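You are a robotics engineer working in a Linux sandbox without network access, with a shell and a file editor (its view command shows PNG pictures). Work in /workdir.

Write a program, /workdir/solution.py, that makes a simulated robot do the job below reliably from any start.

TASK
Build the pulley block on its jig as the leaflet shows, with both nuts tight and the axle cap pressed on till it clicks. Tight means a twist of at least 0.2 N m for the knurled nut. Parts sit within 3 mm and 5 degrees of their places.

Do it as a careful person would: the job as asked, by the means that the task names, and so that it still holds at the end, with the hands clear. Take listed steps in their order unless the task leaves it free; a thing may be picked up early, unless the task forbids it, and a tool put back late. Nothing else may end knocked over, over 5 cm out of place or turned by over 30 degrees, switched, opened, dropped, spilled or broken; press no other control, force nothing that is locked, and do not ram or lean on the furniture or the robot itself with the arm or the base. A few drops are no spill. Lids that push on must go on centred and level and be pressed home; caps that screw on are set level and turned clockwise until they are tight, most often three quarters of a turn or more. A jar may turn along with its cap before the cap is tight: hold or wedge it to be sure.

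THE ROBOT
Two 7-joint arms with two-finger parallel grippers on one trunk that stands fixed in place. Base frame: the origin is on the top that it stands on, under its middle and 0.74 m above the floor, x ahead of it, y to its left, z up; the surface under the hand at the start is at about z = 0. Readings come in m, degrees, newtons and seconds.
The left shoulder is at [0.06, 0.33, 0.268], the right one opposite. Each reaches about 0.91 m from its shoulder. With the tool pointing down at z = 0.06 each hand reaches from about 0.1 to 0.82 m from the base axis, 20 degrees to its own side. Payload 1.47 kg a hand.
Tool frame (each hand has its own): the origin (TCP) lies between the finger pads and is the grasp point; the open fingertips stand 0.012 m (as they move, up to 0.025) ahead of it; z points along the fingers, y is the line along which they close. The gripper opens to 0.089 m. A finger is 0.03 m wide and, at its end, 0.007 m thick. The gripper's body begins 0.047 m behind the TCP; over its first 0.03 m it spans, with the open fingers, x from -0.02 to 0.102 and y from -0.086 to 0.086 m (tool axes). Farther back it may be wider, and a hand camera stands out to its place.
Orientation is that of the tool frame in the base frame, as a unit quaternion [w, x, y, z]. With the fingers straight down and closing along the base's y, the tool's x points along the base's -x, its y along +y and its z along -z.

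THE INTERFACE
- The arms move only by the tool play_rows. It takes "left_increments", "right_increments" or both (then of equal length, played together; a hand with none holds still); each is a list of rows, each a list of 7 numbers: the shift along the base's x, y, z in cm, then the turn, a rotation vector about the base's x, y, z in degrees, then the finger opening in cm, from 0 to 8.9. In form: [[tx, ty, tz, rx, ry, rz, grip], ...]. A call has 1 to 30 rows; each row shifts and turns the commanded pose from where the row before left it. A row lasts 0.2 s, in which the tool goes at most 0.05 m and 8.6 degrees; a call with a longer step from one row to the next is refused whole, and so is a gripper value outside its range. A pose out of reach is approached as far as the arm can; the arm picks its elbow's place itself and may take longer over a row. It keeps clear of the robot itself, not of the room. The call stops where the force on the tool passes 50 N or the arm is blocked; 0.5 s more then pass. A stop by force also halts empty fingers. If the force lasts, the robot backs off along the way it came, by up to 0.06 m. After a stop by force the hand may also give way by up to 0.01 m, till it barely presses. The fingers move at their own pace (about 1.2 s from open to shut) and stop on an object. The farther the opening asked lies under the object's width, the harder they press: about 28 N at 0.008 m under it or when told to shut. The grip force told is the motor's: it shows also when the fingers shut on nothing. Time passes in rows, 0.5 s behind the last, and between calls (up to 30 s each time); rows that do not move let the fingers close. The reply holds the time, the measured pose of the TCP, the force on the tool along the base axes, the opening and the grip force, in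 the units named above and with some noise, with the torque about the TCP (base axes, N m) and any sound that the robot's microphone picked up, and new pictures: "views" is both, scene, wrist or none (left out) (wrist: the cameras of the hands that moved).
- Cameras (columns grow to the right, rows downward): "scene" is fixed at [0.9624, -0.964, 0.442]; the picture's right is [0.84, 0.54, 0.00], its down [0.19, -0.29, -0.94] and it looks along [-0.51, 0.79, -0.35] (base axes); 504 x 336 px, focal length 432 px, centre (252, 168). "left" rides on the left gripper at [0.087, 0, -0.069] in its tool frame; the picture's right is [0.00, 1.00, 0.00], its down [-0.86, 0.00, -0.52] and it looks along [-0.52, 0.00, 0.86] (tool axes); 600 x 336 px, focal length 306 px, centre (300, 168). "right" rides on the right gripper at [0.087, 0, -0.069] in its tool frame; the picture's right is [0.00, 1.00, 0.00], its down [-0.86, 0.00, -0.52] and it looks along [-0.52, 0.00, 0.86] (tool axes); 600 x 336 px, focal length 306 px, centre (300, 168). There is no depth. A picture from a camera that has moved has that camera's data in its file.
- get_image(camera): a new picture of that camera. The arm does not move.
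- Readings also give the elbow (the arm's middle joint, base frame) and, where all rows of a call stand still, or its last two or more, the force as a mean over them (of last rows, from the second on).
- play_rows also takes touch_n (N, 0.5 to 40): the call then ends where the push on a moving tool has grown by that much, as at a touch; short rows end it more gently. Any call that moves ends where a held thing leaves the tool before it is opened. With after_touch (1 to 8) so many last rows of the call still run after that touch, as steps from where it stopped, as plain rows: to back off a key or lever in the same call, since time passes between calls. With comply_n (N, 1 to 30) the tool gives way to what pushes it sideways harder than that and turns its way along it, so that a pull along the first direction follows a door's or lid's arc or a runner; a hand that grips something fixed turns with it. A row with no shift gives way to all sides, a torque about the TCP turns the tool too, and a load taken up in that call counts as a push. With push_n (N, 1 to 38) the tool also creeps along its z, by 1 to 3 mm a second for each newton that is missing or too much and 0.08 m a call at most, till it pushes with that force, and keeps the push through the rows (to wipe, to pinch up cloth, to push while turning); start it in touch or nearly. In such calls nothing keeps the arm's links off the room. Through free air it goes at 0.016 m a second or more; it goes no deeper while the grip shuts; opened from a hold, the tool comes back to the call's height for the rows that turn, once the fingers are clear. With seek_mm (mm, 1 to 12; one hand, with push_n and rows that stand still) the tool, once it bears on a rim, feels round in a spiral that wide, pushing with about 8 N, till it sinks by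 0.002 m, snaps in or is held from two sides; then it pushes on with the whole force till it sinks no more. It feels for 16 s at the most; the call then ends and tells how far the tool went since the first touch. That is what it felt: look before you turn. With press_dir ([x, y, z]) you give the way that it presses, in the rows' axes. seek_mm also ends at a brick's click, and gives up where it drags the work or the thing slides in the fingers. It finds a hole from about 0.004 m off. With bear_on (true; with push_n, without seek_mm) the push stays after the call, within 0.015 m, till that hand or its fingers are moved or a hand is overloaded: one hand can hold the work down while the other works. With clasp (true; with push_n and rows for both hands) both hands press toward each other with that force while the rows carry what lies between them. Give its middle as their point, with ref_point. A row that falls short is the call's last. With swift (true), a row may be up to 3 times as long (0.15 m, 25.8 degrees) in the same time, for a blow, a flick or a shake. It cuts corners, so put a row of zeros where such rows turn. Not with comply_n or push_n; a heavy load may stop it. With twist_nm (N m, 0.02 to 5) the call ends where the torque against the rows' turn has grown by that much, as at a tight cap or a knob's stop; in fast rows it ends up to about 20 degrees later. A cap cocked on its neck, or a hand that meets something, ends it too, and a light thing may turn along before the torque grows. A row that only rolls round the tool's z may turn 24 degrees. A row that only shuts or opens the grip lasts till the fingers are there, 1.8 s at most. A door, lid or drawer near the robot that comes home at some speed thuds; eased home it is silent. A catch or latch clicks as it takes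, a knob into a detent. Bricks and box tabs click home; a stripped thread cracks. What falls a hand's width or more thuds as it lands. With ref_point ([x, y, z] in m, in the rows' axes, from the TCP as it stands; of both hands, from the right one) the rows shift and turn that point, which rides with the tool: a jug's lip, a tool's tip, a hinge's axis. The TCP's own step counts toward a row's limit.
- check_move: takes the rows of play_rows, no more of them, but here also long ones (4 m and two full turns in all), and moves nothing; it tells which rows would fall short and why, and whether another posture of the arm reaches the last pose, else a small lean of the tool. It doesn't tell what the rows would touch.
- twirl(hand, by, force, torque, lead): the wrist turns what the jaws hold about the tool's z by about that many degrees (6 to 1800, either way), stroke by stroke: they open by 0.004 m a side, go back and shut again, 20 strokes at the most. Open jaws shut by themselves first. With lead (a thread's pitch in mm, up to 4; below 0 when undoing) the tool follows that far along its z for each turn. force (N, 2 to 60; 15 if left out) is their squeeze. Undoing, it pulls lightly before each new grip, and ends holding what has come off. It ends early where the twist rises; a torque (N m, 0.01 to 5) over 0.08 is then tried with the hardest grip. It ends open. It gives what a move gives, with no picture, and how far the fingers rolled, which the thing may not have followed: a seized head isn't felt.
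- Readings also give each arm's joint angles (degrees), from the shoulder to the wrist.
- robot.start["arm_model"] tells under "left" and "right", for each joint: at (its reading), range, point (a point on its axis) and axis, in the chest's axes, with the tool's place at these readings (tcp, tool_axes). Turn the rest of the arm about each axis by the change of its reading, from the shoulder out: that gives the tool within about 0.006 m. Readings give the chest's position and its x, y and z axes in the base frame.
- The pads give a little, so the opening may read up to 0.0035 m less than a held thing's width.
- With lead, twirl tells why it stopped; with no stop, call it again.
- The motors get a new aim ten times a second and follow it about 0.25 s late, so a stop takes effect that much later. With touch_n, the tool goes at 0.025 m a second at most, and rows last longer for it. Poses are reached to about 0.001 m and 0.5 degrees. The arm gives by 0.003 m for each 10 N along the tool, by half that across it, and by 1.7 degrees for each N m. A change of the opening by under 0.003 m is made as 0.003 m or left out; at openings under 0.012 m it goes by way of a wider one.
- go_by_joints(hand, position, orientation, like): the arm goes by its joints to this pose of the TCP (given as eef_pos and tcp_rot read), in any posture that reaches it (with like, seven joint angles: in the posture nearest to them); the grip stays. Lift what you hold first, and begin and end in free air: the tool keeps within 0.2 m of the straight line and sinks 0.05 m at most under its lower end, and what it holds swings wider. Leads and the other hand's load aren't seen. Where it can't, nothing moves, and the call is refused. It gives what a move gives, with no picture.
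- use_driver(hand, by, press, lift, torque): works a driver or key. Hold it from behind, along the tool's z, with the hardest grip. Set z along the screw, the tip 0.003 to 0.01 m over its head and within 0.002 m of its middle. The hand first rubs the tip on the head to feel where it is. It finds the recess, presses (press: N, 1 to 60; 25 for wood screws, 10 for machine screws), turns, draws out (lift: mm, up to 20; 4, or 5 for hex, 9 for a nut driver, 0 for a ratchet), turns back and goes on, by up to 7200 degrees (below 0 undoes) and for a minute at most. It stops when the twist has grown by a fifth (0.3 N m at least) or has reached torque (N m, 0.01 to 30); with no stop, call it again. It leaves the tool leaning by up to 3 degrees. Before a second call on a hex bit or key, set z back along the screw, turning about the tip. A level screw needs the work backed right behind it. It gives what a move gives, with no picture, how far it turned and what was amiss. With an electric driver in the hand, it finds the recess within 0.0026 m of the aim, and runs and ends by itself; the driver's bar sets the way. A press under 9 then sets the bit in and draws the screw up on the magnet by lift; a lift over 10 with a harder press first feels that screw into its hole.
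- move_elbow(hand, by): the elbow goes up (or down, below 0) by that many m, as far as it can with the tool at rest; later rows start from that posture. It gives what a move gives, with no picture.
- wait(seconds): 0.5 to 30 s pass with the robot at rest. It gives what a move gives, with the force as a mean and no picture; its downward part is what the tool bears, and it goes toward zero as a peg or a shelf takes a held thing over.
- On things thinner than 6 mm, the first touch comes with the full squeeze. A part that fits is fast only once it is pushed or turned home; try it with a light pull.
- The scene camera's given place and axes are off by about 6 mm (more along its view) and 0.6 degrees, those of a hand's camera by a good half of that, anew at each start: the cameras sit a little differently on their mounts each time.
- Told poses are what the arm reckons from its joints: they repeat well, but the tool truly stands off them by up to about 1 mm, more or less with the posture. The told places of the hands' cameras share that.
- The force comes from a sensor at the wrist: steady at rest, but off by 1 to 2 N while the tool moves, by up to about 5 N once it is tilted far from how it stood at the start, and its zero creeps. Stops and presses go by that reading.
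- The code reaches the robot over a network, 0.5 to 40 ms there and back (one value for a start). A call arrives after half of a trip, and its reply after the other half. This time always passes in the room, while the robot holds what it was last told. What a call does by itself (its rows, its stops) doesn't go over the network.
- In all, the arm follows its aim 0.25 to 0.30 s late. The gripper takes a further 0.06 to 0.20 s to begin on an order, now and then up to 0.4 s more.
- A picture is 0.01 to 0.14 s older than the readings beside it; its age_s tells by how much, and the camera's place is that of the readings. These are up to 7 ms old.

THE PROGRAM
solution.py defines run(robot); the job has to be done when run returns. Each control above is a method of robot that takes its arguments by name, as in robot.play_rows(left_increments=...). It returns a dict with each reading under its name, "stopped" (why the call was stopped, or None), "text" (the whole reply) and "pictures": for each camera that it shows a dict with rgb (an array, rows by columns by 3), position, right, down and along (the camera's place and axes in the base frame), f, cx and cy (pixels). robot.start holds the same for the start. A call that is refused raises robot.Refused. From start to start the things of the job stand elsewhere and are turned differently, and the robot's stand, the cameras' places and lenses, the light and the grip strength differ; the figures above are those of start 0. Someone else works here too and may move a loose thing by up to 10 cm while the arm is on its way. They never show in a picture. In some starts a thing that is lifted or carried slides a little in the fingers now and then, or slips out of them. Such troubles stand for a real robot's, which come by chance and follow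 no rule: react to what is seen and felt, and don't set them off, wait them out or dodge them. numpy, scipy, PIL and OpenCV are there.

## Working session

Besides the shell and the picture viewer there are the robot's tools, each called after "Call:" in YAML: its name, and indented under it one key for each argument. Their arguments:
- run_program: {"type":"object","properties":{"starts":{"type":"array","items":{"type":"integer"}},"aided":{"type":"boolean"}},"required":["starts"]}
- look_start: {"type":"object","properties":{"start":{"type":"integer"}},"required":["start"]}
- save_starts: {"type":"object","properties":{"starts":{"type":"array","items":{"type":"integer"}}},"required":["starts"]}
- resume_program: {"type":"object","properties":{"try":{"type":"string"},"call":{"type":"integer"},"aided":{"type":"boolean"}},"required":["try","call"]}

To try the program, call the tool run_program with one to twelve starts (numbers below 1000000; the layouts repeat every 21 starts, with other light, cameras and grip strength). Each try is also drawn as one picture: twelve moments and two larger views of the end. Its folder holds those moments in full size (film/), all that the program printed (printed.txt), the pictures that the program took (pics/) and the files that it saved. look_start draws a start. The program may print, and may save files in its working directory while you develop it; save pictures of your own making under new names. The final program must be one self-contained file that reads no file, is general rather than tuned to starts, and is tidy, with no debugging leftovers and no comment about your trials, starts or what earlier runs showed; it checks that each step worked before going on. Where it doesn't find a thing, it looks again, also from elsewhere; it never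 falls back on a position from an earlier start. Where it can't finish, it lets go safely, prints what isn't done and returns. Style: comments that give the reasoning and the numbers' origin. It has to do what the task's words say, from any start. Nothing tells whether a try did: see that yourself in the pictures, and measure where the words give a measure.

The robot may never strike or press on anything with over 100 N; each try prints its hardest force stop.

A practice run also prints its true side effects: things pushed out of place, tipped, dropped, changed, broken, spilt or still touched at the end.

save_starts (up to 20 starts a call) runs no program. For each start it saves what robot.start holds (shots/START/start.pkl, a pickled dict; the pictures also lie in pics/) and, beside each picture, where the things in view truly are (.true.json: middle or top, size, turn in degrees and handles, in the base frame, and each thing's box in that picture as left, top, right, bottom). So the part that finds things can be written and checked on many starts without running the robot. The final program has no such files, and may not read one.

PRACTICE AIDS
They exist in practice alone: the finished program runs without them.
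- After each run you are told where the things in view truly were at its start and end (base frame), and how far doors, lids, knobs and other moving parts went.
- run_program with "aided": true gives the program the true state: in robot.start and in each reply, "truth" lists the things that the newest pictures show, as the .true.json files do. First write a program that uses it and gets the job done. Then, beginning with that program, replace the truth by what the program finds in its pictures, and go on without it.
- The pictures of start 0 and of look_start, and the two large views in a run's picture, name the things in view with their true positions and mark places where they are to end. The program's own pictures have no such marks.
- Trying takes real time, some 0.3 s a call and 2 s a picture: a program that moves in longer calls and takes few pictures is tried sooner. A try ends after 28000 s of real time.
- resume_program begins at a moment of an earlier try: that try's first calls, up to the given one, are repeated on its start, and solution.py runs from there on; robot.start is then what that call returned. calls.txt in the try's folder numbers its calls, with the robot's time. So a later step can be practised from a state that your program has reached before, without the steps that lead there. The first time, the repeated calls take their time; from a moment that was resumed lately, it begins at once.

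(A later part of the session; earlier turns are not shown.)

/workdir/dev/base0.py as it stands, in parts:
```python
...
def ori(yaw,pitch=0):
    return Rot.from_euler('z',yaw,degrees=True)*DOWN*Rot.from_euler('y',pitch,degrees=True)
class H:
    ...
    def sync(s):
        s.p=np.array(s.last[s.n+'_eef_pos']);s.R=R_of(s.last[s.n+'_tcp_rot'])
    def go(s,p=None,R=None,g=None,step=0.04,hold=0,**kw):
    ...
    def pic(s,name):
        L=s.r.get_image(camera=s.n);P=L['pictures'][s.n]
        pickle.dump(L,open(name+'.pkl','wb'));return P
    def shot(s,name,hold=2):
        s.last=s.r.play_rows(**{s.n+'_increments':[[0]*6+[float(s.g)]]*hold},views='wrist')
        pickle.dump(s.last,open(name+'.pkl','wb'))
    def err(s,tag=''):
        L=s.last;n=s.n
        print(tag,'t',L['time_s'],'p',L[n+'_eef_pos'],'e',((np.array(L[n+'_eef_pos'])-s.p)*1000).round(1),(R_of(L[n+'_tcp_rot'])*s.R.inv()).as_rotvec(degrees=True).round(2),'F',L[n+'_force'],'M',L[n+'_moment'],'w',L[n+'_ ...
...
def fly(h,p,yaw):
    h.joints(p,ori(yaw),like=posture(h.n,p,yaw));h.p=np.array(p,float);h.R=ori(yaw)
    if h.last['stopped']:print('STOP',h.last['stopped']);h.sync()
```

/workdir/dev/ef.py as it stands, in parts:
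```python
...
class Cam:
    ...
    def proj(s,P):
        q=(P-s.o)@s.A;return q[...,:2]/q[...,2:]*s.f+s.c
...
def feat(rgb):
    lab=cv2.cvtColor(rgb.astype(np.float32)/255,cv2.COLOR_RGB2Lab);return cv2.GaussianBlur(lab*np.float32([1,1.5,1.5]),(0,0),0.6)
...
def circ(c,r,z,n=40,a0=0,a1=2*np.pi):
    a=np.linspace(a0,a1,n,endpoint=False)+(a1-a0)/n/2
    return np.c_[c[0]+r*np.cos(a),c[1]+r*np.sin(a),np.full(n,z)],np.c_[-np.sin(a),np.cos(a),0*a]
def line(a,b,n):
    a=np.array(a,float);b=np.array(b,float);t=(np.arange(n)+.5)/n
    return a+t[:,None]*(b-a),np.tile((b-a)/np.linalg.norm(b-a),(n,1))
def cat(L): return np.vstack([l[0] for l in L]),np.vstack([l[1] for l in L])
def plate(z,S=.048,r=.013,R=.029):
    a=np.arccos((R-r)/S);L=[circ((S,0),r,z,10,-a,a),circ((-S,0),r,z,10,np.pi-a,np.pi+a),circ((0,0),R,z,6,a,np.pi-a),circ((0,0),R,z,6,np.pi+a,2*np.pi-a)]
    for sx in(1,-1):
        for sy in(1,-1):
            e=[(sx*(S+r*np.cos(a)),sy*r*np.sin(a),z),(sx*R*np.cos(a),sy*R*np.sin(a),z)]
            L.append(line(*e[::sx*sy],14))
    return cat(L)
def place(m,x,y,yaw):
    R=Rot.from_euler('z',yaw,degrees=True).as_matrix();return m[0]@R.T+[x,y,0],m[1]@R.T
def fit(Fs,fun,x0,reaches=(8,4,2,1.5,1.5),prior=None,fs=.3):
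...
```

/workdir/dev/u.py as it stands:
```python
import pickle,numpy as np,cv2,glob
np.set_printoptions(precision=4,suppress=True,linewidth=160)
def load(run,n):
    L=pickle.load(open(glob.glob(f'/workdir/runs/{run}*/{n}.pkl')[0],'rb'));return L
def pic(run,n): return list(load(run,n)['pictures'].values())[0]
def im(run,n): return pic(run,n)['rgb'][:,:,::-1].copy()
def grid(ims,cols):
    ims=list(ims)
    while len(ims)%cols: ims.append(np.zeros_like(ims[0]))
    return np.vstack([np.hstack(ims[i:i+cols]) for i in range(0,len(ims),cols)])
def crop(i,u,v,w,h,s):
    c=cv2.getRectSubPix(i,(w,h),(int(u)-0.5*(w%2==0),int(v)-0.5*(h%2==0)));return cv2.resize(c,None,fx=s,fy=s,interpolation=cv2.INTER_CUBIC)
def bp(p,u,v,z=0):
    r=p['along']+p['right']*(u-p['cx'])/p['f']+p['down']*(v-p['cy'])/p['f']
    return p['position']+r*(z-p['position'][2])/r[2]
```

```bash
cd /workdir; head -n -16 runs/006*/printed.txt | sed 's/; the commanded pose is now the measured one//' | cut -c1-190
```

```text
 t 3.1 p [0.2997, -0.5502, 0.2499] q [0.0, 1.0, 0.001, 0.0] F [0.0, 0.0, -0.2] M [-0.01, 0.0, 0.01] w 0.0888 0.0 J [-41.9, -29.3, -0.6, 140.7, -0.3, 68.6, -42.4]
[-42.51044707800085, -29.343419069308627, 0.0, 140.63942912434646, 0.0, 68.70398994496216, -42.51044707800085]
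 t 5.4 p [0.5012, 0.4529, 0.1498] q [0.001, -0.706, 0.708, -0.001] F [0.3, -0.2, -0.2] M [0.03, 0.03, 0.0] w 0.0888 0.1 J [-6.6, 3.4, -9.0, 126.7, 0.7, 49.9, -106.3]
 t 5.4 p [0.5012, 0.4529, 0.1498] e [ 0.2 -0.1 -0.2] [-0.   -0.16 -0.16] F [0.3, -0.2, -0.2] M [0.03, 0.03, 0.0] w 0.0888 0.1 
 t 6.9 p [0.5011, 0.4528, 0.1496] e [ 0.1 -0.2 -0.4] [-0.   -0.16 -0.16] F [0.1, -0.1, -0.2] M [0.02, 0.0, 0.01] w 0.0339 0.0 
 t 10.9 p [0.5002, 0.4535, 0.07] e [-0.8  0.5  0. ] [-0.   -0.16 -0.16] F [-0.1, 0.1, -0.2] M [-0.01, -0.02, 0.0] w 0.0339 0.1 
 t 12.8 p [0.5008, 0.4527, 0.0291] e [-0.2 -0.3  0.1] [ 0.08 -0.08 -0.16] F [0.2, -0.2, -0.1] M [0.03, 0.03, 0.0] w 0.0339 0.1 
shut t 14.2 p [0.5008, 0.4527, 0.029] e [-0.2 -0.3  0. ] [ 0.08 -0.08 -0.16] F [0.0, 0.0, 0.0] M [0.01, 0.01, 0.01] w 0.0157 27.9 
 t 15.1 p [0.5008, 0.4527, 0.029] e [-0.2 -0.3  0. ] [ 0.08 -0.08 -0.16] F [0.1, -0.1, -0.1] M [0.01, 0.02, 0.0] w 0.0157 27.9 
 t 17.0 p [0.5011, 0.4531, 0.0697] e [ 0.1  0.1 -0.3] [-0.   -0.16 -0.16] F [-0.3, -0.2, -0.3] M [0.04, -0.04, 0.0] w 0.0157 27.7 
 t 22.5 p [0.4797, -0.0502, 0.1497] e [-0.3 -0.2 -0.3] [ 0.24 -0.08  0.  ] F [-0.1, 0.0, -0.4] M [0.0, -0.01, 0.0] w 0.0157 28.5 
 t 22.5 p [0.4797, -0.0502, 0.1497] q [-0.002, 0.707, -0.707, -0.001] F [-0.1, 0.0, -0.4] M [0.0, -0.01, 0.0] w 0.0157 28.5 J [43.1, 22.6, -1.0, 100.4, 0.2, 57.0, -47.9]
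off 0 0 t 23.5 p [0.4803, -0.0499, 0.1292] e [0.3 0.1 0.2] [ 0.24 -0.08  0.  ] F [-0.1, -0.2, -0.1] M [0.03, -0.02, 0.0] w 0.0157 27.6 
   down t 27.0 p [0.4801, -0.0496, 0.1136] e [ 0.1  0.4 -0.4] [ 0.24 -0.08  0.  ] F [-0.3, 0.0, -0.4] M [-0.01, -0.04, 0.01] w 0.0157 27.7 
off 1 0 t 29.1 p [0.4808, -0.0508, 0.1296] e [-0.2 -0.8  0.6] [ 0.24 -0.08  0.  ] F [-0.2, -0.1, -0.4] M [0.01, -0.03, 0.0] w 0.0157 28.3 
STOP stopped in row 10 (left hand): the force on the tool changed by as much as was asked; the commanded pose now lies on the row's line, as far along as the tool got
   down t 31.6 p [0.4805, -0.0505, 0.1229] e [0. 0. 0.] [0. 0. 0.] F [-0.3, 0.2, 0.3] M [-0.01, 0.0, 0.0] w 0.0157 28.0 
off -1 0 t 33.5 p [0.4796, -0.0494, 0.129] e [0.6 0.6 0. ] [-0.08  0.24  0.  ] F [0.2, -0.1, -0.5] M [0.01, 0.02, 0.0] w 0.0157 28.2 
   down t 37.0 p [0.4798, -0.0496, 0.1147] e [0.8 0.4 0.7] [-0.08  0.24  0.  ] F [0.0, 0.0, -0.3] M [0.0, 0.0, 0.01] w 0.0157 27.9 
off 0 1 t 39.1 p [0.4806, -0.049, 0.1295] e [0.6 0.  0.5] [-0.08  0.24  0.  ] F [-0.2, 0.1, -0.3] M [-0.01, -0.04, 0.0] w 0.0157 27.7 
   down t 42.7 p [0.4806, -0.0487, 0.1138] e [ 0.6  0.3 -0.2] [-0.08  0.24  0.  ] F [-0.3, -0.3, -0.1] M [0.02, -0.02, 0.0] w 0.0157 28.0 
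off 0 -1 t 44.8 p [0.4803, -0.0502, 0.1293] e [0.3 0.8 0.3] [-0.08  0.24  0.  ] F [0.1, -0.4, -0.1] M [0.05, 0.01, 0.0] w 0.0157 27.7 
STOP stopped in row 9 (left hand): the force on the tool changed by as much as was asked; the commanded pose now lies on the row's line, as far along as the tool got
   down t 47.1 p [0.4805, -0.0499, 0.1218] e [0. 0. 0.] [0. 0. 0.] F [-0.2, 0.1, -0.5] M [0.0, -0.02, 0.0] w 0.0147 28.0 
off 2 0 t 49.0 p [0.4817, -0.0507, 0.1296] e [-0.3 -0.7  0.6] [-0.32 -0.49  0.  ] F [0.0, 0.0, -0.4] M [0.0, -0.01, 0.0] w 0.0147 28.0 
STOP stopped in row 10 (left hand): the force on the tool changed by as much as was asked; the commanded pose now lies on the row's line, as far along as the tool got
   down t 51.5 p [0.482, -0.0509, 0.1239] e [0. 0. 0.] [0. 0. 0.] F [-0.3, 0.3, 0.4] M [0.02, 0.02, 0.01] w 0.0147 27.4 
off -2 0 t 53.4 p [0.478, -0.0495, 0.1288] e [ 0.   0.5 -0.2] [-0.16  0.16  0.  ] F [-0.3, 0.0, -0.6] M [0.0, -0.04, 0.0] w 0.0147 28.0 
STOP stopped in row 11 (left hand): the force on the tool changed by as much as was asked; the commanded pose now lies on the row's line, as far along as the tool got
   down t 56.0 p [0.4786, -0.0492, 0.1227] e [0. 0. 0.] [0. 0. 0.] F [0.8, -0.5, 0.7] M [0.01, -0.04, 0.0] w 0.0147 27.4 
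off 0 2 t 57.9 p [0.4791, -0.0483, 0.1289] e [-0.9 -0.3 -0.1] [ 0.16 -0.    0.16] F [0.0, -0.1, -0.2] M [0.01, -0.01, 0.0] w 0.0147 28.0 
   down t 61.5 p [0.4794, -0.0488, 0.1142] e [-0.6 -0.8  0.2] [ 0.16 -0.    0.  ] F [0.1, 0.0, -0.3] M [0.0, 0.01, 0.0] w 0.0147 28.0 
off 0 -2 t 63.6 p [0.4791, -0.0522, 0.1295] e [-0.9 -0.2  0.5] [ 0.16 -0.    0.  ] F [0.2, 0.3, -0.3] M [-0.04, 0.03, 0.0] w 0.0147 28.3 
STOP stopped in row 8 (left hand): the force on the tool changed by as much as was asked; the commanded pose now lies on the row's line, as far along as the tool got
   down t 65.8 p [0.4795, -0.0525, 0.124] e [0. 0. 0.] [0. 0. 0.] F [-0.1, 0.1, 0.4] M [-0.02, -0.02, 0.01] w 0.0147 27.6 
off 3 0 t 67.7 p [0.4827, -0.05, 0.1289] e [-0.3  0.  -0.1] [ 0.16 -0.    0.16] F [-0.2, -0.2, -0.3] M [0.02, -0.04, 0.0] w 0.0147 27.5 
STOP stopped in row 9 (left hand): the force on the tool changed by as much as was asked; the commanded pose now lies on the row's line, as far along as the tool got
   down t 69.9 p [0.4832, -0.0505, 0.1246] e [0. 0. 0.] [0. 0. 0.] F [-0.4, -0.1, 0.4] M [0.01, -0.06, 0.0] w 0.0147 27.4 
off -3 0 t 71.6 p [0.4762, -0.0494, 0.1291] e [-0.8  0.6  0.1] [-0.16  0.49  0.  ] F [-0.1, 0.1, -0.4] M [-0.02, -0.02, 0.0] w 0.0147 28.0 
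STOP stopped in row 9 (left hand): the force on the tool changed by as much as was asked; the commanded pose now lies on the row's line, as far along as the tool got
   down t 74.0 p [0.4771, -0.0497, 0.1241] e [0. 0. 0.] [0. 0. 0.] F [0.7, 0.5, 0.0] M [-0.04, -0.04, 0.0] w 0.0147 27.5 
off 0 3 t 75.7 p [0.4796, -0.0468, 0.1293] e [-0.4  0.2  0.3] [0.08 0.08 0.08] F [0.2, 0.3, -0.3] M [-0.04, 0.02, 0.0] w 0.0147 28.0 
STOP stopped in row 11 (left hand): the force on the tool changed by as much as was asked; the commanded pose now lies on the row's line, as far along as the tool got
   down t 78.4 p [0.4792, -0.0483, 0.1222] e [0. 0. 0.] [0. 0. 0.] F [0.0, -2.3, -1.1] M [-0.04, -0.01, 0.0] w 0.0147 28.0 
off 0 -3 t 80.3 p [0.4807, -0.0513, 0.1294] e [0.7 1.7 0.4] [-0.24 -0.08  0.  ] F [0.1, 0.0, -0.4] M [-0.01, 0.01, 0.0] w 0.0147 28.2 
STOP stopped in row 9 (left hand): the force on the tool changed by as much as was asked; the commanded pose now lies on the row's line, as far along as the tool got
   down t 82.6 p [0.4804, -0.0517, 0.1242] e [0. 0. 0.] [0. 0. 0.] F [-0.1, -0.1, 0.2] M [0.02, -0.03, 0.0] w 0.0147 28.3 
STOP stopped in row 20 (left hand): the force on the tool changed by as much as was asked; the commanded pose now lies on the row's line, as far along as the tool got
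   down t 89.8 p [0.4802, -0.0499, 0.0569] e [0. 0. 0.] [0. 0. 0.] F [-0.1, 0.3, 0.5] M [-0.02, -0.01, 0.01] w 0.0147 27.8 
```

```bash
cd /workdir; cat >> dev/base0.py <<'E'
def truth(h,name,near):
    T=[t for t in h.last['truth'] if t['name']==name];return min(T,key=lambda t:np.linalg.norm(np.array(t['centre'][:2])-near))
def E(h): return (np.array(h.last[h.n+'_eef_pos'])-h.p)
def rows(h,rs,**kw):
    h.last=h.r.play_rows(**{h.n+'_increments':[[float(x*100) for x in r]+[0,0,0,float(h.g)] for r in rs]},**kw);h.p=h.p+np.sum(rs,axis=0)
    if h.last['stopped']:print('STOP',h.last['stopped'][:250]);h.sync()
def extra(h):
    return {k:v for k,v in h.last.items() if not k.startswith(('left_','right_','chest','text','truth','pictures','time_s','left joints','right joints'))}
E
cat dev/base0.py - > solution.py <<'E'
def run(robot):
    L=H(robot,'left');Rr=H(robot,'right');P=np.array([0.48,-0.05,0]);rng=np.random.default_rng(0)
    fly(Rr,[0.3,-0.55,0.25],-180)
    f=lambda e:'(%4.1f %4.1f %4.1f)'%tuple(e*1000)
    if robot.start['left_eef_pos'][0]<0.4:
        fly(L,P+[0,0,0.17],90)
        for mode in 'ABCD':
            for k in range(4):
                L.go(P+[*rng.uniform(-.02,.02,2),0.18]);q=P+[0,0,0.15];o=[]
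                if mode=='D':
                    rows(L,[q+[0,0,.012]-L.p]+[[0,0,0]]+[[0,0,-.002]]*6)
                elif mode=='C':
                    w=[q+np.array([np.cos(i*2.1),np.sin(i*2.1),0])*0.002*(1-i/8) for i in range(9)]
                    rows(L,np.diff([L.p]+w,axis=0))
                else: L.go(q)
                for i in range(5 if mode in'AB' else 2):
                    e=np.array(L.last['left_eef_pos'])-q;o.append(f(e))
                    L.go(L.p-e*(mode=='B' and i>0)*0.8)
                rows(L,[[0,0,-.001]]*4);o.append('dn'+f(np.array(L.last['left_eef_pos'])-q))
                print(mode,*o)
        return
    R=ori(90)
    b=np.array([0.501,0.453,0])
    fly(L,b+[0,0,0.15],90);L.go(b+[0,0,0.029],g=3.4,hold=3)
    L.go(g=0);L.go(b+[0,0,0.15])
    fly(L,P+[0,0,0.15],90)
    for dx,dy in ((0,-0.7),(2,1),(-2,-1)):
        q=P+[dx/1000,dy/1000,0]
        L.go(q+[0,0,0.128],R,hold=1);L.err(f'off {dx} {dy}')
        rows(L,[[0,0,0]]*2,push_n=4,seek_mm=4);L.err('   seek');print(extra(L));L.sync()
        L.go([*L.p[:2],0.129],step=0.01);L.err('   up')
    for dx,dy in ((0,-0.7),(1.5,1)):
        q=P+[dx/1000,dy/1000,0]
        L.sync();L.go(q+[0,0,0.128],R,hold=1);L.err(f'off {dx} {dy}')
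        for i in range(7): rows(L,[[0,0,-.001]]);L.err('  step')
        L.go([*L.p[:2],0.129],step=0.01)
    L.shot('after')
E
```

```text
(no output)
```

Call:
run_program:
  starts: [0,21]
  aided: true

```text
start 0: the program ran to its end; ended at 108 s after 106 calls; force stops 0; side effects: none; picture: runs/007_start0/film.png
truly, at the start (base frame, m): bronze bush middle [0.501, 0.453, 0.008], turned 101.0 degrees; iron sheave middle [0.603, 0.053, 0.007], turned -113.0 degrees; steel spacer middle [0.354, 0.012, 0.008], turned -101.0 degrees; steel spacer middle [0.578, 0.339, 0.008], turned -153.0 degrees; divider plate middle [0.526, -0.336, 0.02], turned 85.0 degrees; bronze bush middle [0.308, 0.271, 0.008], turned 117.0 degrees; iron sheave middle [0.615, 0.245, 0.007], turned 108.0 degrees; load hook middle [0.553, -0.521, 0.008], turned -58.0 degrees; rope eye middle [0.357, -0.572, 0.008], turned 78.0 degrees; divider plate middle [0.445, -0.305, 0.02], turned 88.0 degrees; iron sheave middle [0.354, 0.186, 0.007], turned -162.0 degrees; steel spacer middle [0.387, 0.399, 0.008], turned -156.0 degrees; steel spacer middle [0.434, 0.166, 0.008], turned -85.0 degrees; outer cheek middle [0.366, -0.336, 0.02], turned 88.0 degrees; flat washer middle [0.383, -0.185, 0.016], turned 90.0 degrees; flat washer middle [0.382, -0.125, 0.016], turned 89.0 degrees
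truly, at the end (base frame, m): bronze bush middle [0.501, 0.453, 0.008], turned 101.0 degrees; iron sheave middle [0.603, 0.053, 0.007], turned -113.0 degrees; steel spacer middle [0.354, 0.012, 0.008], turned -101.0 degrees; steel spacer middle [0.578, 0.339, 0.008], turned -153.0 degrees; divider plate middle [0.526, -0.336, 0.02], turned 85.0 degrees; bronze bush middle [0.308, 0.271, 0.008], turned 117.0 degrees; iron sheave middle [0.615, 0.245, 0.007], turned 108.0 degrees; load hook middle [0.553, -0.521, 0.008], turned -58.0 degrees; rope eye middle [0.357, -0.572, 0.008], turned 78.0 degrees; divider plate middle [0.445, -0.305, 0.02], turned 88.0 degrees; iron sheave middle [0.354, 0.186, 0.007], turned -162.0 degrees; steel spacer middle [0.387, 0.399, 0.008], turned -156.0 degrees; steel spacer middle [0.434, 0.166, 0.008], turned -85.0 degrees; outer cheek middle [0.366, -0.336, 0.02], turned 88.0 degrees; flat washer middle [0.383, -0.185, 0.016], turned 90.0 degrees; flat washer middle [0.382, -0.125, 0.016], turned 89.0 degrees
A (-0.2  0.0  0.4) ( 0.0 -0.2 -0.1) ( 0.0 -0.2  0.0) ( 0.0 -0.2  0.0) ( 0.0 -0.2  0.0) dn( 0.3 -0.3 -4.4)
A (-0.2  0.2 -0.4) ( 0.0  0.2 -0.3) ( 0.0  0.2 -0.2) ( 0.0  0.2 -0.3) ( 0.0  0.2 -0.2) dn( 0.3 -0.2 -4.0)
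A (-0.3  0.0 -0.1) (-0.1  0.1  0.2) ( 0.0  0.1  0.2) ( 0.0  0.1  0.2) ( 0.0  0.1  0.2) dn( 0.0  0.1 -4.3)
A ( 0.0  0.3 -0.6) ( 0.3  0.4 -0.3) ( 0.3  0.4 -0.3) ( 0.3  0.4 -0.3) ( 0.3  0.4 -0.3) dn( 0.2  0.0 -3.7)
B ( 0.0  0.4 -0.4) (-0.1  0.4 -0.2) ( 0.0  0.4 -0.2) ( 0.5 -0.4  0.9) (-0.3 -1.0 -0.5) dn(-0.4  0.6 -4.0)
B ( 0.2 -0.2  0.1) ( 0.2 -0.5  0.2) (-0.5  0.2  0.2) (-0.5  0.1  0.3) ( 1.1  0.1 -0.9) dn(-0.2  0.1 -3.6)
B ( 0.0  0.0  0.0) ( 0.0 -0.1  0.1) ( 0.1 -0.1  0.0) ( 0.1 -0.1  0.0) ( 0.1 -0.1  0.0) dn(-0.1  0.0 -3.8)
B ( 0.1  0.6 -0.4) ( 0.3  0.4 -0.1) (-0.3 -0.6 -0.2) ( 0.5  0.2  0.0) (-0.3 -0.5  0.9) dn(-0.1  1.1 -4.9)
C (-0.6  0.0  0.1) (-0.5  0.0  0.1) dn(-0.3  0.0 -3.6)
C ( 0.3  0.3  0.1) ( 0.3  0.3  0.1) dn( 0.2  0.4 -4.2)
C ( 0.2 -0.4  0.4) ( 0.2 -0.5  0.4) dn( 0.2 -0.4 -3.7)
C (-0.3  0.3 -0.4) (-0.2  0.2 -0.3) dn(-0.3  0.3 -3.9)
D (-0.2  0.6 -0.1) (-0.1  0.5  0.3) dn( 0.1  0.4 -4.6)
D (-0.3 -0.4 -0.1) (-0.2 -0.4  0.1) dn(-0.2 -0.3 -4.2)
D (-0.1 -0.1  0.1) ( 0.0 -0.2  0.4) dn( 0.0 -0.1 -4.2)
D ( 0.2  0.0  0.4) ( 0.1  0.2  0.3) dn( 0.2  0.1 -4.2)

start 21: the program ran to its end; ended at 70 s after 34 calls; force stops 0; side effects: block bush is still touched; picture: runs/007_start21/film.png
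truly, at the start (base frame, m): bronze bush middle [0.501, 0.453, 0.008], turned 101.0 degrees; iron sheave middle [0.603, 0.053, 0.007], turned -113.0 degrees; steel spacer middle [0.354, 0.012, 0.008], turned -101.0 degrees; steel spacer middle [0.578, 0.339, 0.008], turned -153.0 degrees; divider plate middle [0.526, -0.336, 0.02], turned 85.0 degrees; bronze bush middle [0.308, 0.271, 0.008], turned 117.0 degrees; iron sheave middle [0.615, 0.245, 0.007], turned 108.0 degrees; load hook middle [0.553, -0.521, 0.008], turned -58.0 degrees; rope eye middle [0.357, -0.572, 0.008], turned 78.0 degrees; divider plate middle [0.445, -0.305, 0.02], turned 88.0 degrees; bronze bush middle [0.252, 0.363, 0.008], turned 159.0 degrees; iron sheave middle [0.354, 0.186, 0.007], turned -162.0 degrees; steel spacer middle [0.387, 0.399, 0.008], turned -156.0 degrees; steel spacer middle [0.434, 0.166, 0.008], turned -85.0 degrees; outer cheek middle [0.366, -0.336, 0.02], turned 88.0 degrees; flat washer middle [0.383, -0.185, 0.016], turned 90.0 degrees
truly, at the end (base frame, m): bronze bush middle [0.482, -0.05, 0.108], turned 102.0 degrees; iron sheave middle [0.603, 0.053, 0.007], turned -113.0 degrees; steel spacer middle [0.354, 0.012, 0.008], turned -101.0 degrees; steel spacer middle [0.578, 0.339, 0.008], turned -153.0 degrees; divider plate middle [0.526, -0.336, 0.02], turned 85.0 degrees; bronze bush middle [0.308, 0.271, 0.008], turned 117.0 degrees; iron sheave middle [0.615, 0.245, 0.007], turned 108.0 degrees; load hook middle [0.553, -0.521, 0.008], turned -58.0 degrees; rope eye middle [0.357, -0.572, 0.008], turned 78.0 degrees; divider plate middle [0.445, -0.305, 0.02], turned 88.0 degrees; bronze bush middle [0.252, 0.363, 0.008], turned 159.0 degrees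; iron sheave middle [0.354, 0.186, 0.007], turned -162.0 degrees; steel spacer middle [0.387, 0.399, 0.008], turned -156.0 degrees; steel spacer middle [0.434, 0.166, 0.008], turned -85.0 degrees; outer cheek middle [0.366, -0.336, 0.02], turned 88.0 degrees; flat washer middle [0.382, -0.125, 0.016], turned 89.0 degrees
506, 0.0574] e [  2.3   0.4 -70.6] [ 0.08 -0.08  0.  ] F [-1.3, 1.2, 4.0] M [-0.01, 0.02, 0.0] w 0.0156 27.9 
{'stopped': None, 'the left tool went since the first touch': [0.0022, 0.0006, -0.0676]}
   up t 55.2 p [0.4797, -0.0497, 0.1267] e [-0.6  0.9 -2.3] [0.08 0.08 0.08] F [-0.3, 0.3, -0.1] M [-0.03, -0.04, -0.01] w 0.0156 28.0 
off 0 -0.7 t 56.2 p [0.48, -0.0513, 0.1283] e [ 0.  -0.6  0.3] [ 0.16 -0.    0.  ] F [0.1, 0.0, 0.0] M [-0.01, 0.0, 0.0] w 0.0156 28.0 
  step t 57.0 p [0.4801, -0.0511, 0.1273] e [ 0.1 -0.4  0.3] [ 0.16 -0.    0.  ] F [0.0, 0.2, -0.1] M [-0.03, -0.01, 0.0] w 0.0156 27.8 
  step t 57.7 p [0.48, -0.0511, 0.1259] e [ 0.  -0.4 -0.1] [ 0.16 -0.    0.  ] F [0.0, 0.0, -0.1] M [-0.01, -0.01, 0.0] w 0.0156 28.5 
  step t 58.5 p [0.4802, -0.051, 0.1247] e [ 0.2 -0.3 -0.3] [0.24 0.08 0.  ] F [-0.1, 0.1, 0.0] M [-0.02, -0.03, -0.01] w 0.0156 27.8 
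  step t 59.2 p [0.4798, -0.0508, 0.1233] e [-0.2 -0.1 -0.7] [0.24 0.08 0.  ] F [0.0, 0.0, -0.1] M [0.0, -0.01, 0.0] w 0.0156 28.2 
  step t 60.0 p [0.4799, -0.0509, 0.1234] e [-0.1 -0.2  0.4] [ 0.16 -0.    0.  ] F [-0.7, 0.6, 1.6] M [0.02, 0.0, 0.0] w 0.0156 28.2 
  step t 60.8 p [0.4799, -0.0507, 0.1232] e [-0.1  0.   1.2] [0.24 0.08 0.  ] F [-0.6, 0.8, 2.7] M [0.02, 0.01, 0.0] w 0.0156 27.6 
  step t 61.5 p [0.4798, -0.0506, 0.123] e [-0.2  0.1  2. ] [0.24 0.08 0.  ] F [-1.5, 1.3, 4.2] M [0.07, 0.02, 0.0] w 0.0156 27.9 
off 1.5 1 t 63.3 p [0.4813, -0.0492, 0.1278] e [-0.2 -0.2 -0.2] [-0.16 -0.32  0.  ] F [0.1, -0.2, 0.0] M [0.01, 0.02, 0.0] w 0.0156 28.2 
  step t 64.0 p [0.4813, -0.0493, 0.1268] e [-0.2 -0.3 -0.2] [-0.16 -0.32  0.  ] F [0.1, 0.1, -0.2] M [-0.02, 0.02, -0.01] w 0.0156 27.8 
  step t 64.8 p [0.4815, -0.0495, 0.1254] e [ 0.  -0.5 -0.6] [-0.16 -0.32  0.  ] F [0.0, 0.1, 0.1] M [-0.02, -0.01, -0.01] w 0.0156 28.0 
  step t 65.5 p [0.4815, -0.0495, 0.1256] e [ 0.  -0.5  0.6] [-0.16 -0.32  0.  ] F [0.2, 0.2, -0.1] M [-0.03, 0.01, 0.0] w 0.0156 28.5 
  step t 66.3 p [0.4813, -0.0493, 0.1244] e [-0.2 -0.3  0.4] [-0.16 -0.32  0.  ] F [0.1, -0.1, 0.1] M [0.0, 0.01, 0.0] w 0.0156 27.8 
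  step t 67.1 p [0.4812, -0.0494, 0.1241] e [-0.3 -0.4  1.1] [-0.16 -0.32  0.  ] F [-0.7, 0.2, 1.7] M [0.0, 0.01, -0.01] w 0.0156 27.9 
  step t 67.8 p [0.481, -0.0496, 0.1239] e [-0.5 -0.6  1.9] [-0.16 -0.16  0.  ] F [-1.5, 0.8, 4.0] M [0.03, 0.05, -0.01] w 0.0156 27.3 
  step t 68.6 p [0.4808, -0.0498, 0.1237] e [-0.7 -0.8  2.7] [-0.16 -0.16  0.  ] F [-2.1, 1.5, 5.4] M [0.01, 0.09, -0.01] w 0.0156 27.3
```

```bash
cd /workdir; ls -l --time-style=full-iso runs/*/printed.txt | tail -2; cat runs/007*/printed.txt runs/008*/printed.txt | cut -c1-330
```

```text
-rw-r--r-- 1 agent agent  1288 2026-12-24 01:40:52.600946917 +0000 runs/007_start0/printed.txt
-rw-r--r-- 1 agent agent  4030 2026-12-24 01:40:46.494388944 +0000 runs/007_start21/printed.txt
A (-0.2  0.0  0.4) ( 0.0 -0.2 -0.1) ( 0.0 -0.2  0.0) ( 0.0 -0.2  0.0) ( 0.0 -0.2  0.0) dn( 0.3 -0.3 -4.4)
A (-0.2  0.2 -0.4) ( 0.0  0.2 -0.3) ( 0.0  0.2 -0.2) ( 0.0  0.2 -0.3) ( 0.0  0.2 -0.2) dn( 0.3 -0.2 -4.0)
A (-0.3  0.0 -0.1) (-0.1  0.1  0.2) ( 0.0  0.1  0.2) ( 0.0  0.1  0.2) ( 0.0  0.1  0.2) dn( 0.0  0.1 -4.3)
A ( 0.0  0.3 -0.6) ( 0.3  0.4 -0.3) ( 0.3  0.4 -0.3) ( 0.3  0.4 -0.3) ( 0.3  0.4 -0.3) dn( 0.2  0.0 -3.7)
B ( 0.0  0.4 -0.4) (-0.1  0.4 -0.2) ( 0.0  0.4 -0.2) ( 0.5 -0.4  0.9) (-0.3 -1.0 -0.5) dn(-0.4  0.6 -4.0)
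B ( 0.2 -0.2  0.1) ( 0.2 -0.5  0.2) (-0.5  0.2  0.2) (-0.5  0.1  0.3) ( 1.1  0.1 -0.9) dn(-0.2  0.1 -3.6)
B ( 0.0  0.0  0.0) ( 0.0 -0.1  0.1) ( 0.1 -0.1  0.0) ( 0.1 -0.1  0.0) ( 0.1 -0.1  0.0) dn(-0.1  0.0 -3.8)
B ( 0.1  0.6 -0.4) ( 0.3  0.4 -0.1) (-0.3 -0.6 -0.2) ( 0.5  0.2  0.0) (-0.3 -0.5  0.9) dn(-0.1  1.1 -4.9)
C (-0.6  0.0  0.1) (-0.5  0.0  0.1) dn(-0.3  0.0 -3.6)
C ( 0.3  0.3  0.1) ( 0.3  0.3  0.1) dn( 0.2  0.4 -4.2)
C ( 0.2 -0.4  0.4) ( 0.2 -0.5  0.4) dn( 0.2 -0.4 -3.7)
C (-0.3  0.3 -0.4) (-0.2  0.2 -0.3) dn(-0.3  0.3 -3.9)
D (-0.2  0.6 -0.1) (-0.1  0.5  0.3) dn( 0.1  0.4 -4.6)
D (-0.3 -0.4 -0.1) (-0.2 -0.4  0.1) dn(-0.2 -0.3 -4.2)
D (-0.1 -0.1  0.1) ( 0.0 -0.2  0.4) dn( 0.0 -0.1 -4.2)
D ( 0.2  0.0  0.4) ( 0.1  0.2  0.3) dn( 0.2  0.1 -4.2)
off 0 -0.7 t 12.5 p [0.4804, -0.05, 0.1281] e [0.4 0.7 0.1] [-0.08  0.08  0.  ] F [-0.1, -0.1, -0.3] M [0.0, -0.02, -0.01] w 0.0156 27.8 
STOP stopped in row 2 (left hand): it sank and bears again, or is held from two sides; the commanded pose is now the measured one
   seek t 26.5 p [0.4789, -0.0499, 0.0573] e [0. 0. 0.] [0. 0. 0.] F [1.0, -0.1, 0.7] M [-0.03, -0.01, 0.0] w 0.0156 28.1 
{'stopped': 'stopped in row 2 (left hand): it sank and bears again, or is held from two sides; the commanded pose is now the measured one', 'the left tool went since the first touch': [-0.0014, 0.001, -0.0001], 'stopped in row 2 (left hand)': 'it sank and bears again, or is held from two sides; the commanded pose is now the meas
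   up t 28.7 p [0.4787, -0.0495, 0.1291] e [-0.2  0.4  0.1] [0. 0. 0.] F [0.1, 0.0, -0.4] M [-0.02, 0.01, 0.0] w 0.0156 28.2 
off 2 1 t 29.6 p [0.4818, -0.0491, 0.128] e [-0.2 -0.1  0. ] [-0.08 -0.24  0.  ] F [-0.2, 0.1, -0.1] M [-0.03, -0.04, 0.0] w 0.0156 28.3 
   seek t 40.0 p [0.481, -0.049, 0.0574] e [ -1.    0.  -70.6] [-0.4   0.24  0.08] F [-1.1, 0.9, 3.4] M [0.03, 0.0, 0.0] w 0.0156 28.0 
{'stopped': None, 'the left tool went since the first touch': [-0.0005, 0.0006, -0.0672]}
   up t 42.1 p [0.4801, -0.0487, 0.1265] e [-0.9  0.3 -2.5] [-0.   -0.   -0.08] F [0.1, 0.1, -0.1] M [-0.02, 0.03, -0.01] w 0.0156 27.8 
off -2 -1 t 43.1 p [0.4779, -0.0511, 0.1255] e [-0.1 -0.1 -2.5] [-0.08 -0.08  0.  ] F [0.2, 0.1, -0.1] M [-0.02, 0.04, -0.01] w 0.0156 28.0 
   seek t 53.1 p [0.4803, -0.0506, 0.0574] e [  2.3   0.4 -70.6] [ 0.08 -0.08  0.  ] F [-1.3, 1.2, 4.0] M [-0.01, 0.02, 0.0] w 0.0156 27.9 
{'stopped': None, 'the left tool went since the first touch': [0.0022, 0.0006, -0.0676]}
   up t 55.2 p [0.4797, -0.0497, 0.1267] e [-0.6  0.9 -2.3] [0.08 0.08 0.08] F [-0.3, 0.3, -0.1] M [-0.03, -0.04, -0.01] w 0.0156 28.0 
off 0 -0.7 t 56.2 p [0.48, -0.0513, 0.1283] e [ 0.  -0.6  0.3] [ 0.16 -0.    0.  ] F [0.1, 0.0, 0.0] M [-0.01, 0.0, 0.0] w 0.0156 28.0 
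  step t 57.0 p [0.4801, -0.0511, 0.1273] e [ 0.1 -0.4  0.3] [ 0.16 -0.    0.  ] F [0.0, 0.2, -0.1] M [-0.03, -0.01, 0.0] w 0.0156 27.8 
  step t 57.7 p [0.48, -0.0511, 0.1259] e [ 0.  -0.4 -0.1] [ 0.16 -0.    0.  ] F [0.0, 0.0, -0.1] M [-0.01, -0.01, 0.0] w 0.0156 28.5 
  step t 58.5 p [0.4802, -0.051, 0.1247] e [ 0.2 -0.3 -0.3] [0.24 0.08 0.  ] F [-0.1, 0.1, 0.0] M [-0.02, -0.03, -0.01] w 0.0156 27.8 
  step t 59.2 p [0.4798, -0.0508, 0.1233] e [-0.2 -0.1 -0.7] [0.24 0.08 0.  ] F [0.0, 0.0, -0.1] M [0.0, -0.01, 0.0] w 0.0156 28.2 
  step t 60.0 p [0.4799, -0.0509, 0.1234] e [-0.1 -0.2  0.4] [ 0.16 -0.    0.  ] F [-0.7, 0.6, 1.6] M [0.02, 0.0, 0.0] w 0.0156 28.2 
  step t 60.8 p [0.4799, -0.0507, 0.1232] e [-0.1  0.   1.2] [0.24 0.08 0.  ] F [-0.6, 0.8, 2.7] M [0.02, 0.01, 0.0] w 0.0156 27.6 
  step t 61.5 p [0.4798, -0.0506, 0.123] e [-0.2  0.1  2. ] [0.24 0.08 0.  ] F [-1.5, 1.3, 4.2] M [0.07, 0.02, 0.0] w 0.0156 27.9 
off 1.5 1 t 63.3 p [0.4813, -0.0492, 0.1278] e [-0.2 -0.2 -0.2] [-0.16 -0.32  0.  ] F [0.1, -0.2, 0.0] M [0.01, 0.02, 0.0] w 0.0156 28.2 
  step t 64.0 p [0.4813, -0.0493, 0.1268] e [-0.2 -0.3 -0.2] [-0.16 -0.32  0.  ] F [0.1, 0.1, -0.2] M [-0.02, 0.02, -0.01] w 0.0156 27.8 
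  step t 64.8 p [0.4815, -0.0495, 0.1254] e [ 0.  -0.5 -0.6] [-0.16 -0.32  0.  ] F [0.0, 0.1, 0.1] M [-0.02, -0.01, -0.01] w 0.0156 28.0 
  step t 65.5 p [0.4815, -0.0495, 0.1256] e [ 0.  -0.5  0.6] [-0.16 -0.32  0.  ] F [0.2, 0.2, -0.1] M [-0.03, 0.01, 0.0] w 0.0156 28.5 
  step t 66.3 p [0.4813, -0.0493, 0.1244] e [-0.2 -0.3  0.4] [-0.16 -0.32  0.  ] F [0.1, -0.1, 0.1] M [0.0, 0.01, 0.0] w 0.0156 27.8 
  step t 67.1 p [0.4812, -0.0494, 0.1241] e [-0.3 -0.4  1.1] [-0.16 -0.32  0.  ] F [-0.7, 0.2, 1.7] M [0.0, 0.01, -0.01] w 0.0156 27.9 
  step t 67.8 p [0.481, -0.0496, 0.1239] e [-0.5 -0.6  1.9] [-0.16 -0.16  0.  ] F [-1.5, 0.8, 4.0] M [0.03, 0.05, -0.01] w 0.0156 27.3 
  step t 68.6 p [0.4808, -0.0498, 0.1237] e [-0.7 -0.8  2.7] [-0.16 -0.16  0.  ] F [-2.1, 1.5, 5.4] M [0.01, 0.09, -0.01] w 0.0156 27.3 cat: 'runs/008*/printed.txt': No such file or directory
```

```bash
cd /workdir/dev; cat >> ef.py <<'E'
def pin(cam,c,top,r,z0=.034,ch=0.001):
    d=np.array(c[:2])-cam.o[:2];D=np.linalg.norm(d);a=np.arctan2(d[1],d[0]);b=np.arccos(-r/D)
    e=lambda s,z:(c[0]+r*np.cos(a+s*b),c[1]+r*np.sin(a+s*b),z)
    return cat([line(e(-1,z0),e(-1,top-.003),20),line(e(1,top-.003),e(1,z0),20),circ(c,r-ch,top,10,a-1,a+1)])
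def rect(rgb,cam,c,yaw,z,w,h,res,gridmm=10):
    u,v=np.meshgrid(np.arange(-w,w,res),np.arange(h,-h,-res));ca,sa=np.cos(np.radians(yaw)),np.sin(np.radians(yaw))
    P=np.dstack([c[0]+u*ca-v*sa,c[1]+u*sa+v*ca,0*u+z]);uv=cam.proj(P).astype(np.float32)
    I=cv2.remap(rgb[:,:,::-1],uv[...,0],uv[...,1],cv2.INTER_CUBIC).copy()
    for a in np.arange(-300,301,gridmm):
        for b in np.arange(-300,301,gridmm):
            cv2.circle(I,(int((a/1e3+w)/res),int((h-b/1e3)/res)),2 if a%50==0 and b%50==0 else 1,(0,0,255) if a==0 or b==0 else (255,0,0),-1)
    return I
E
cat > t.py <<'E'
from ef import *
CAL={}
for h in('left','right'):
    Ls=[load('005',f'cal_{h}_{k:02d}') for k in range(12)];Ps=[L['pictures'][h] for L in Ls];Fs=[feat(p['rgb']) for p in Ps]
    def fun(x):
        out=[];pl=place(plate(.028,.0476,.0141,.029),x[7]/1e3,x[8]/1e3,x[9]);ax=np.array([np.cos(np.radians(x[9])),np.sin(np.radians(x[9]))])
        for p in Ps:
            cam=Cam(p,x[:7])
            out.append((cam,cat([pl]+[pin(cam,x[7:9]/1e3+ax*k*.048,(.096,.104)[abs(k)],.004) for k in(-1,0,1)])))
        return out
    x,r,T=fit(Fs,fun,np.r_[0,0,12 if h=='left' else -8,0,0,0,0,480,-50,90]);print(x);CAL[h]=x[:7]
pickle.dump(CAL,open('cal0.pkl','wb'))
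def R(n,h,*a): p=pic('004',n);return rect(p['rgb'],Cam(p,CAL[h]),*a)
A=[R('hook0','right',(.553,-.521),-58,.010,.06,.04,.00014),R('eye0','right',(.357,-.572),78,.014,.06,.04,.00014)]
B=[R('wash1','right',(.383,-.155),90,.008,.075,.03,.000175),R('plate0','right',(.45,-.32),0,.012,.15,.06,.00035)]
C=[R('jig3','right',(.48,-.05),90,.02,.18,.06,.00042),R('jig3','right',(.48,-.05),90,.047,.18,.06,.00042)]
cv2.imwrite('../view/a.png',np.vstack([np.hstack([i[:,:856] for i in X]) for X in (A,B,C)]))
for n,c,z,ro,ri in (('bush',[0.501,0.453],.016,8,4.4),('sheave',[0.615,0.245],.0145,26,8.5),('spacer',[0.578,0.339],.016,7,4.4),('nut',[0.48,0.245],.014,13,4),('cap',[0.626,0.165],.015,9,7.3)):
    p=pic('004',n+'0');cam=Cam(p,CAL['left'])
    x,r,T=fit([feat(p['rgb'])],lambda x:[(cam,cat([circ(x[:2]/1e3,x[2]/1e3,z),circ(x[:2]/1e3,x[3]/1e3,z)]))],[c[0]*1e3,c[1]*1e3,ro,ri],reaches=(2.5,2,1.5));print(n,x)
E
python3 t.py
```

```text
[  2.2352   0.92    11.5637   0.2005   0.1779  -0.3417  -0.0804 480.4242 -49.8872  89.9635]
[  1.2296   3.1187  -8.2417   0.0183   0.1756  -0.1296  -0.4056 480.4535 -50.2126  90.0246]
bush [501.4158 452.5868   7.7685   4.0575]
sheave [614.8469 244.5163  25.8709   8.8835]
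spacer [577.6852 338.4394   6.6374   4.4836]
nut [480.114  245.0324  13.7296   4.1312]
cap [625.8682 165.2425   8.6373   7.0532]
```

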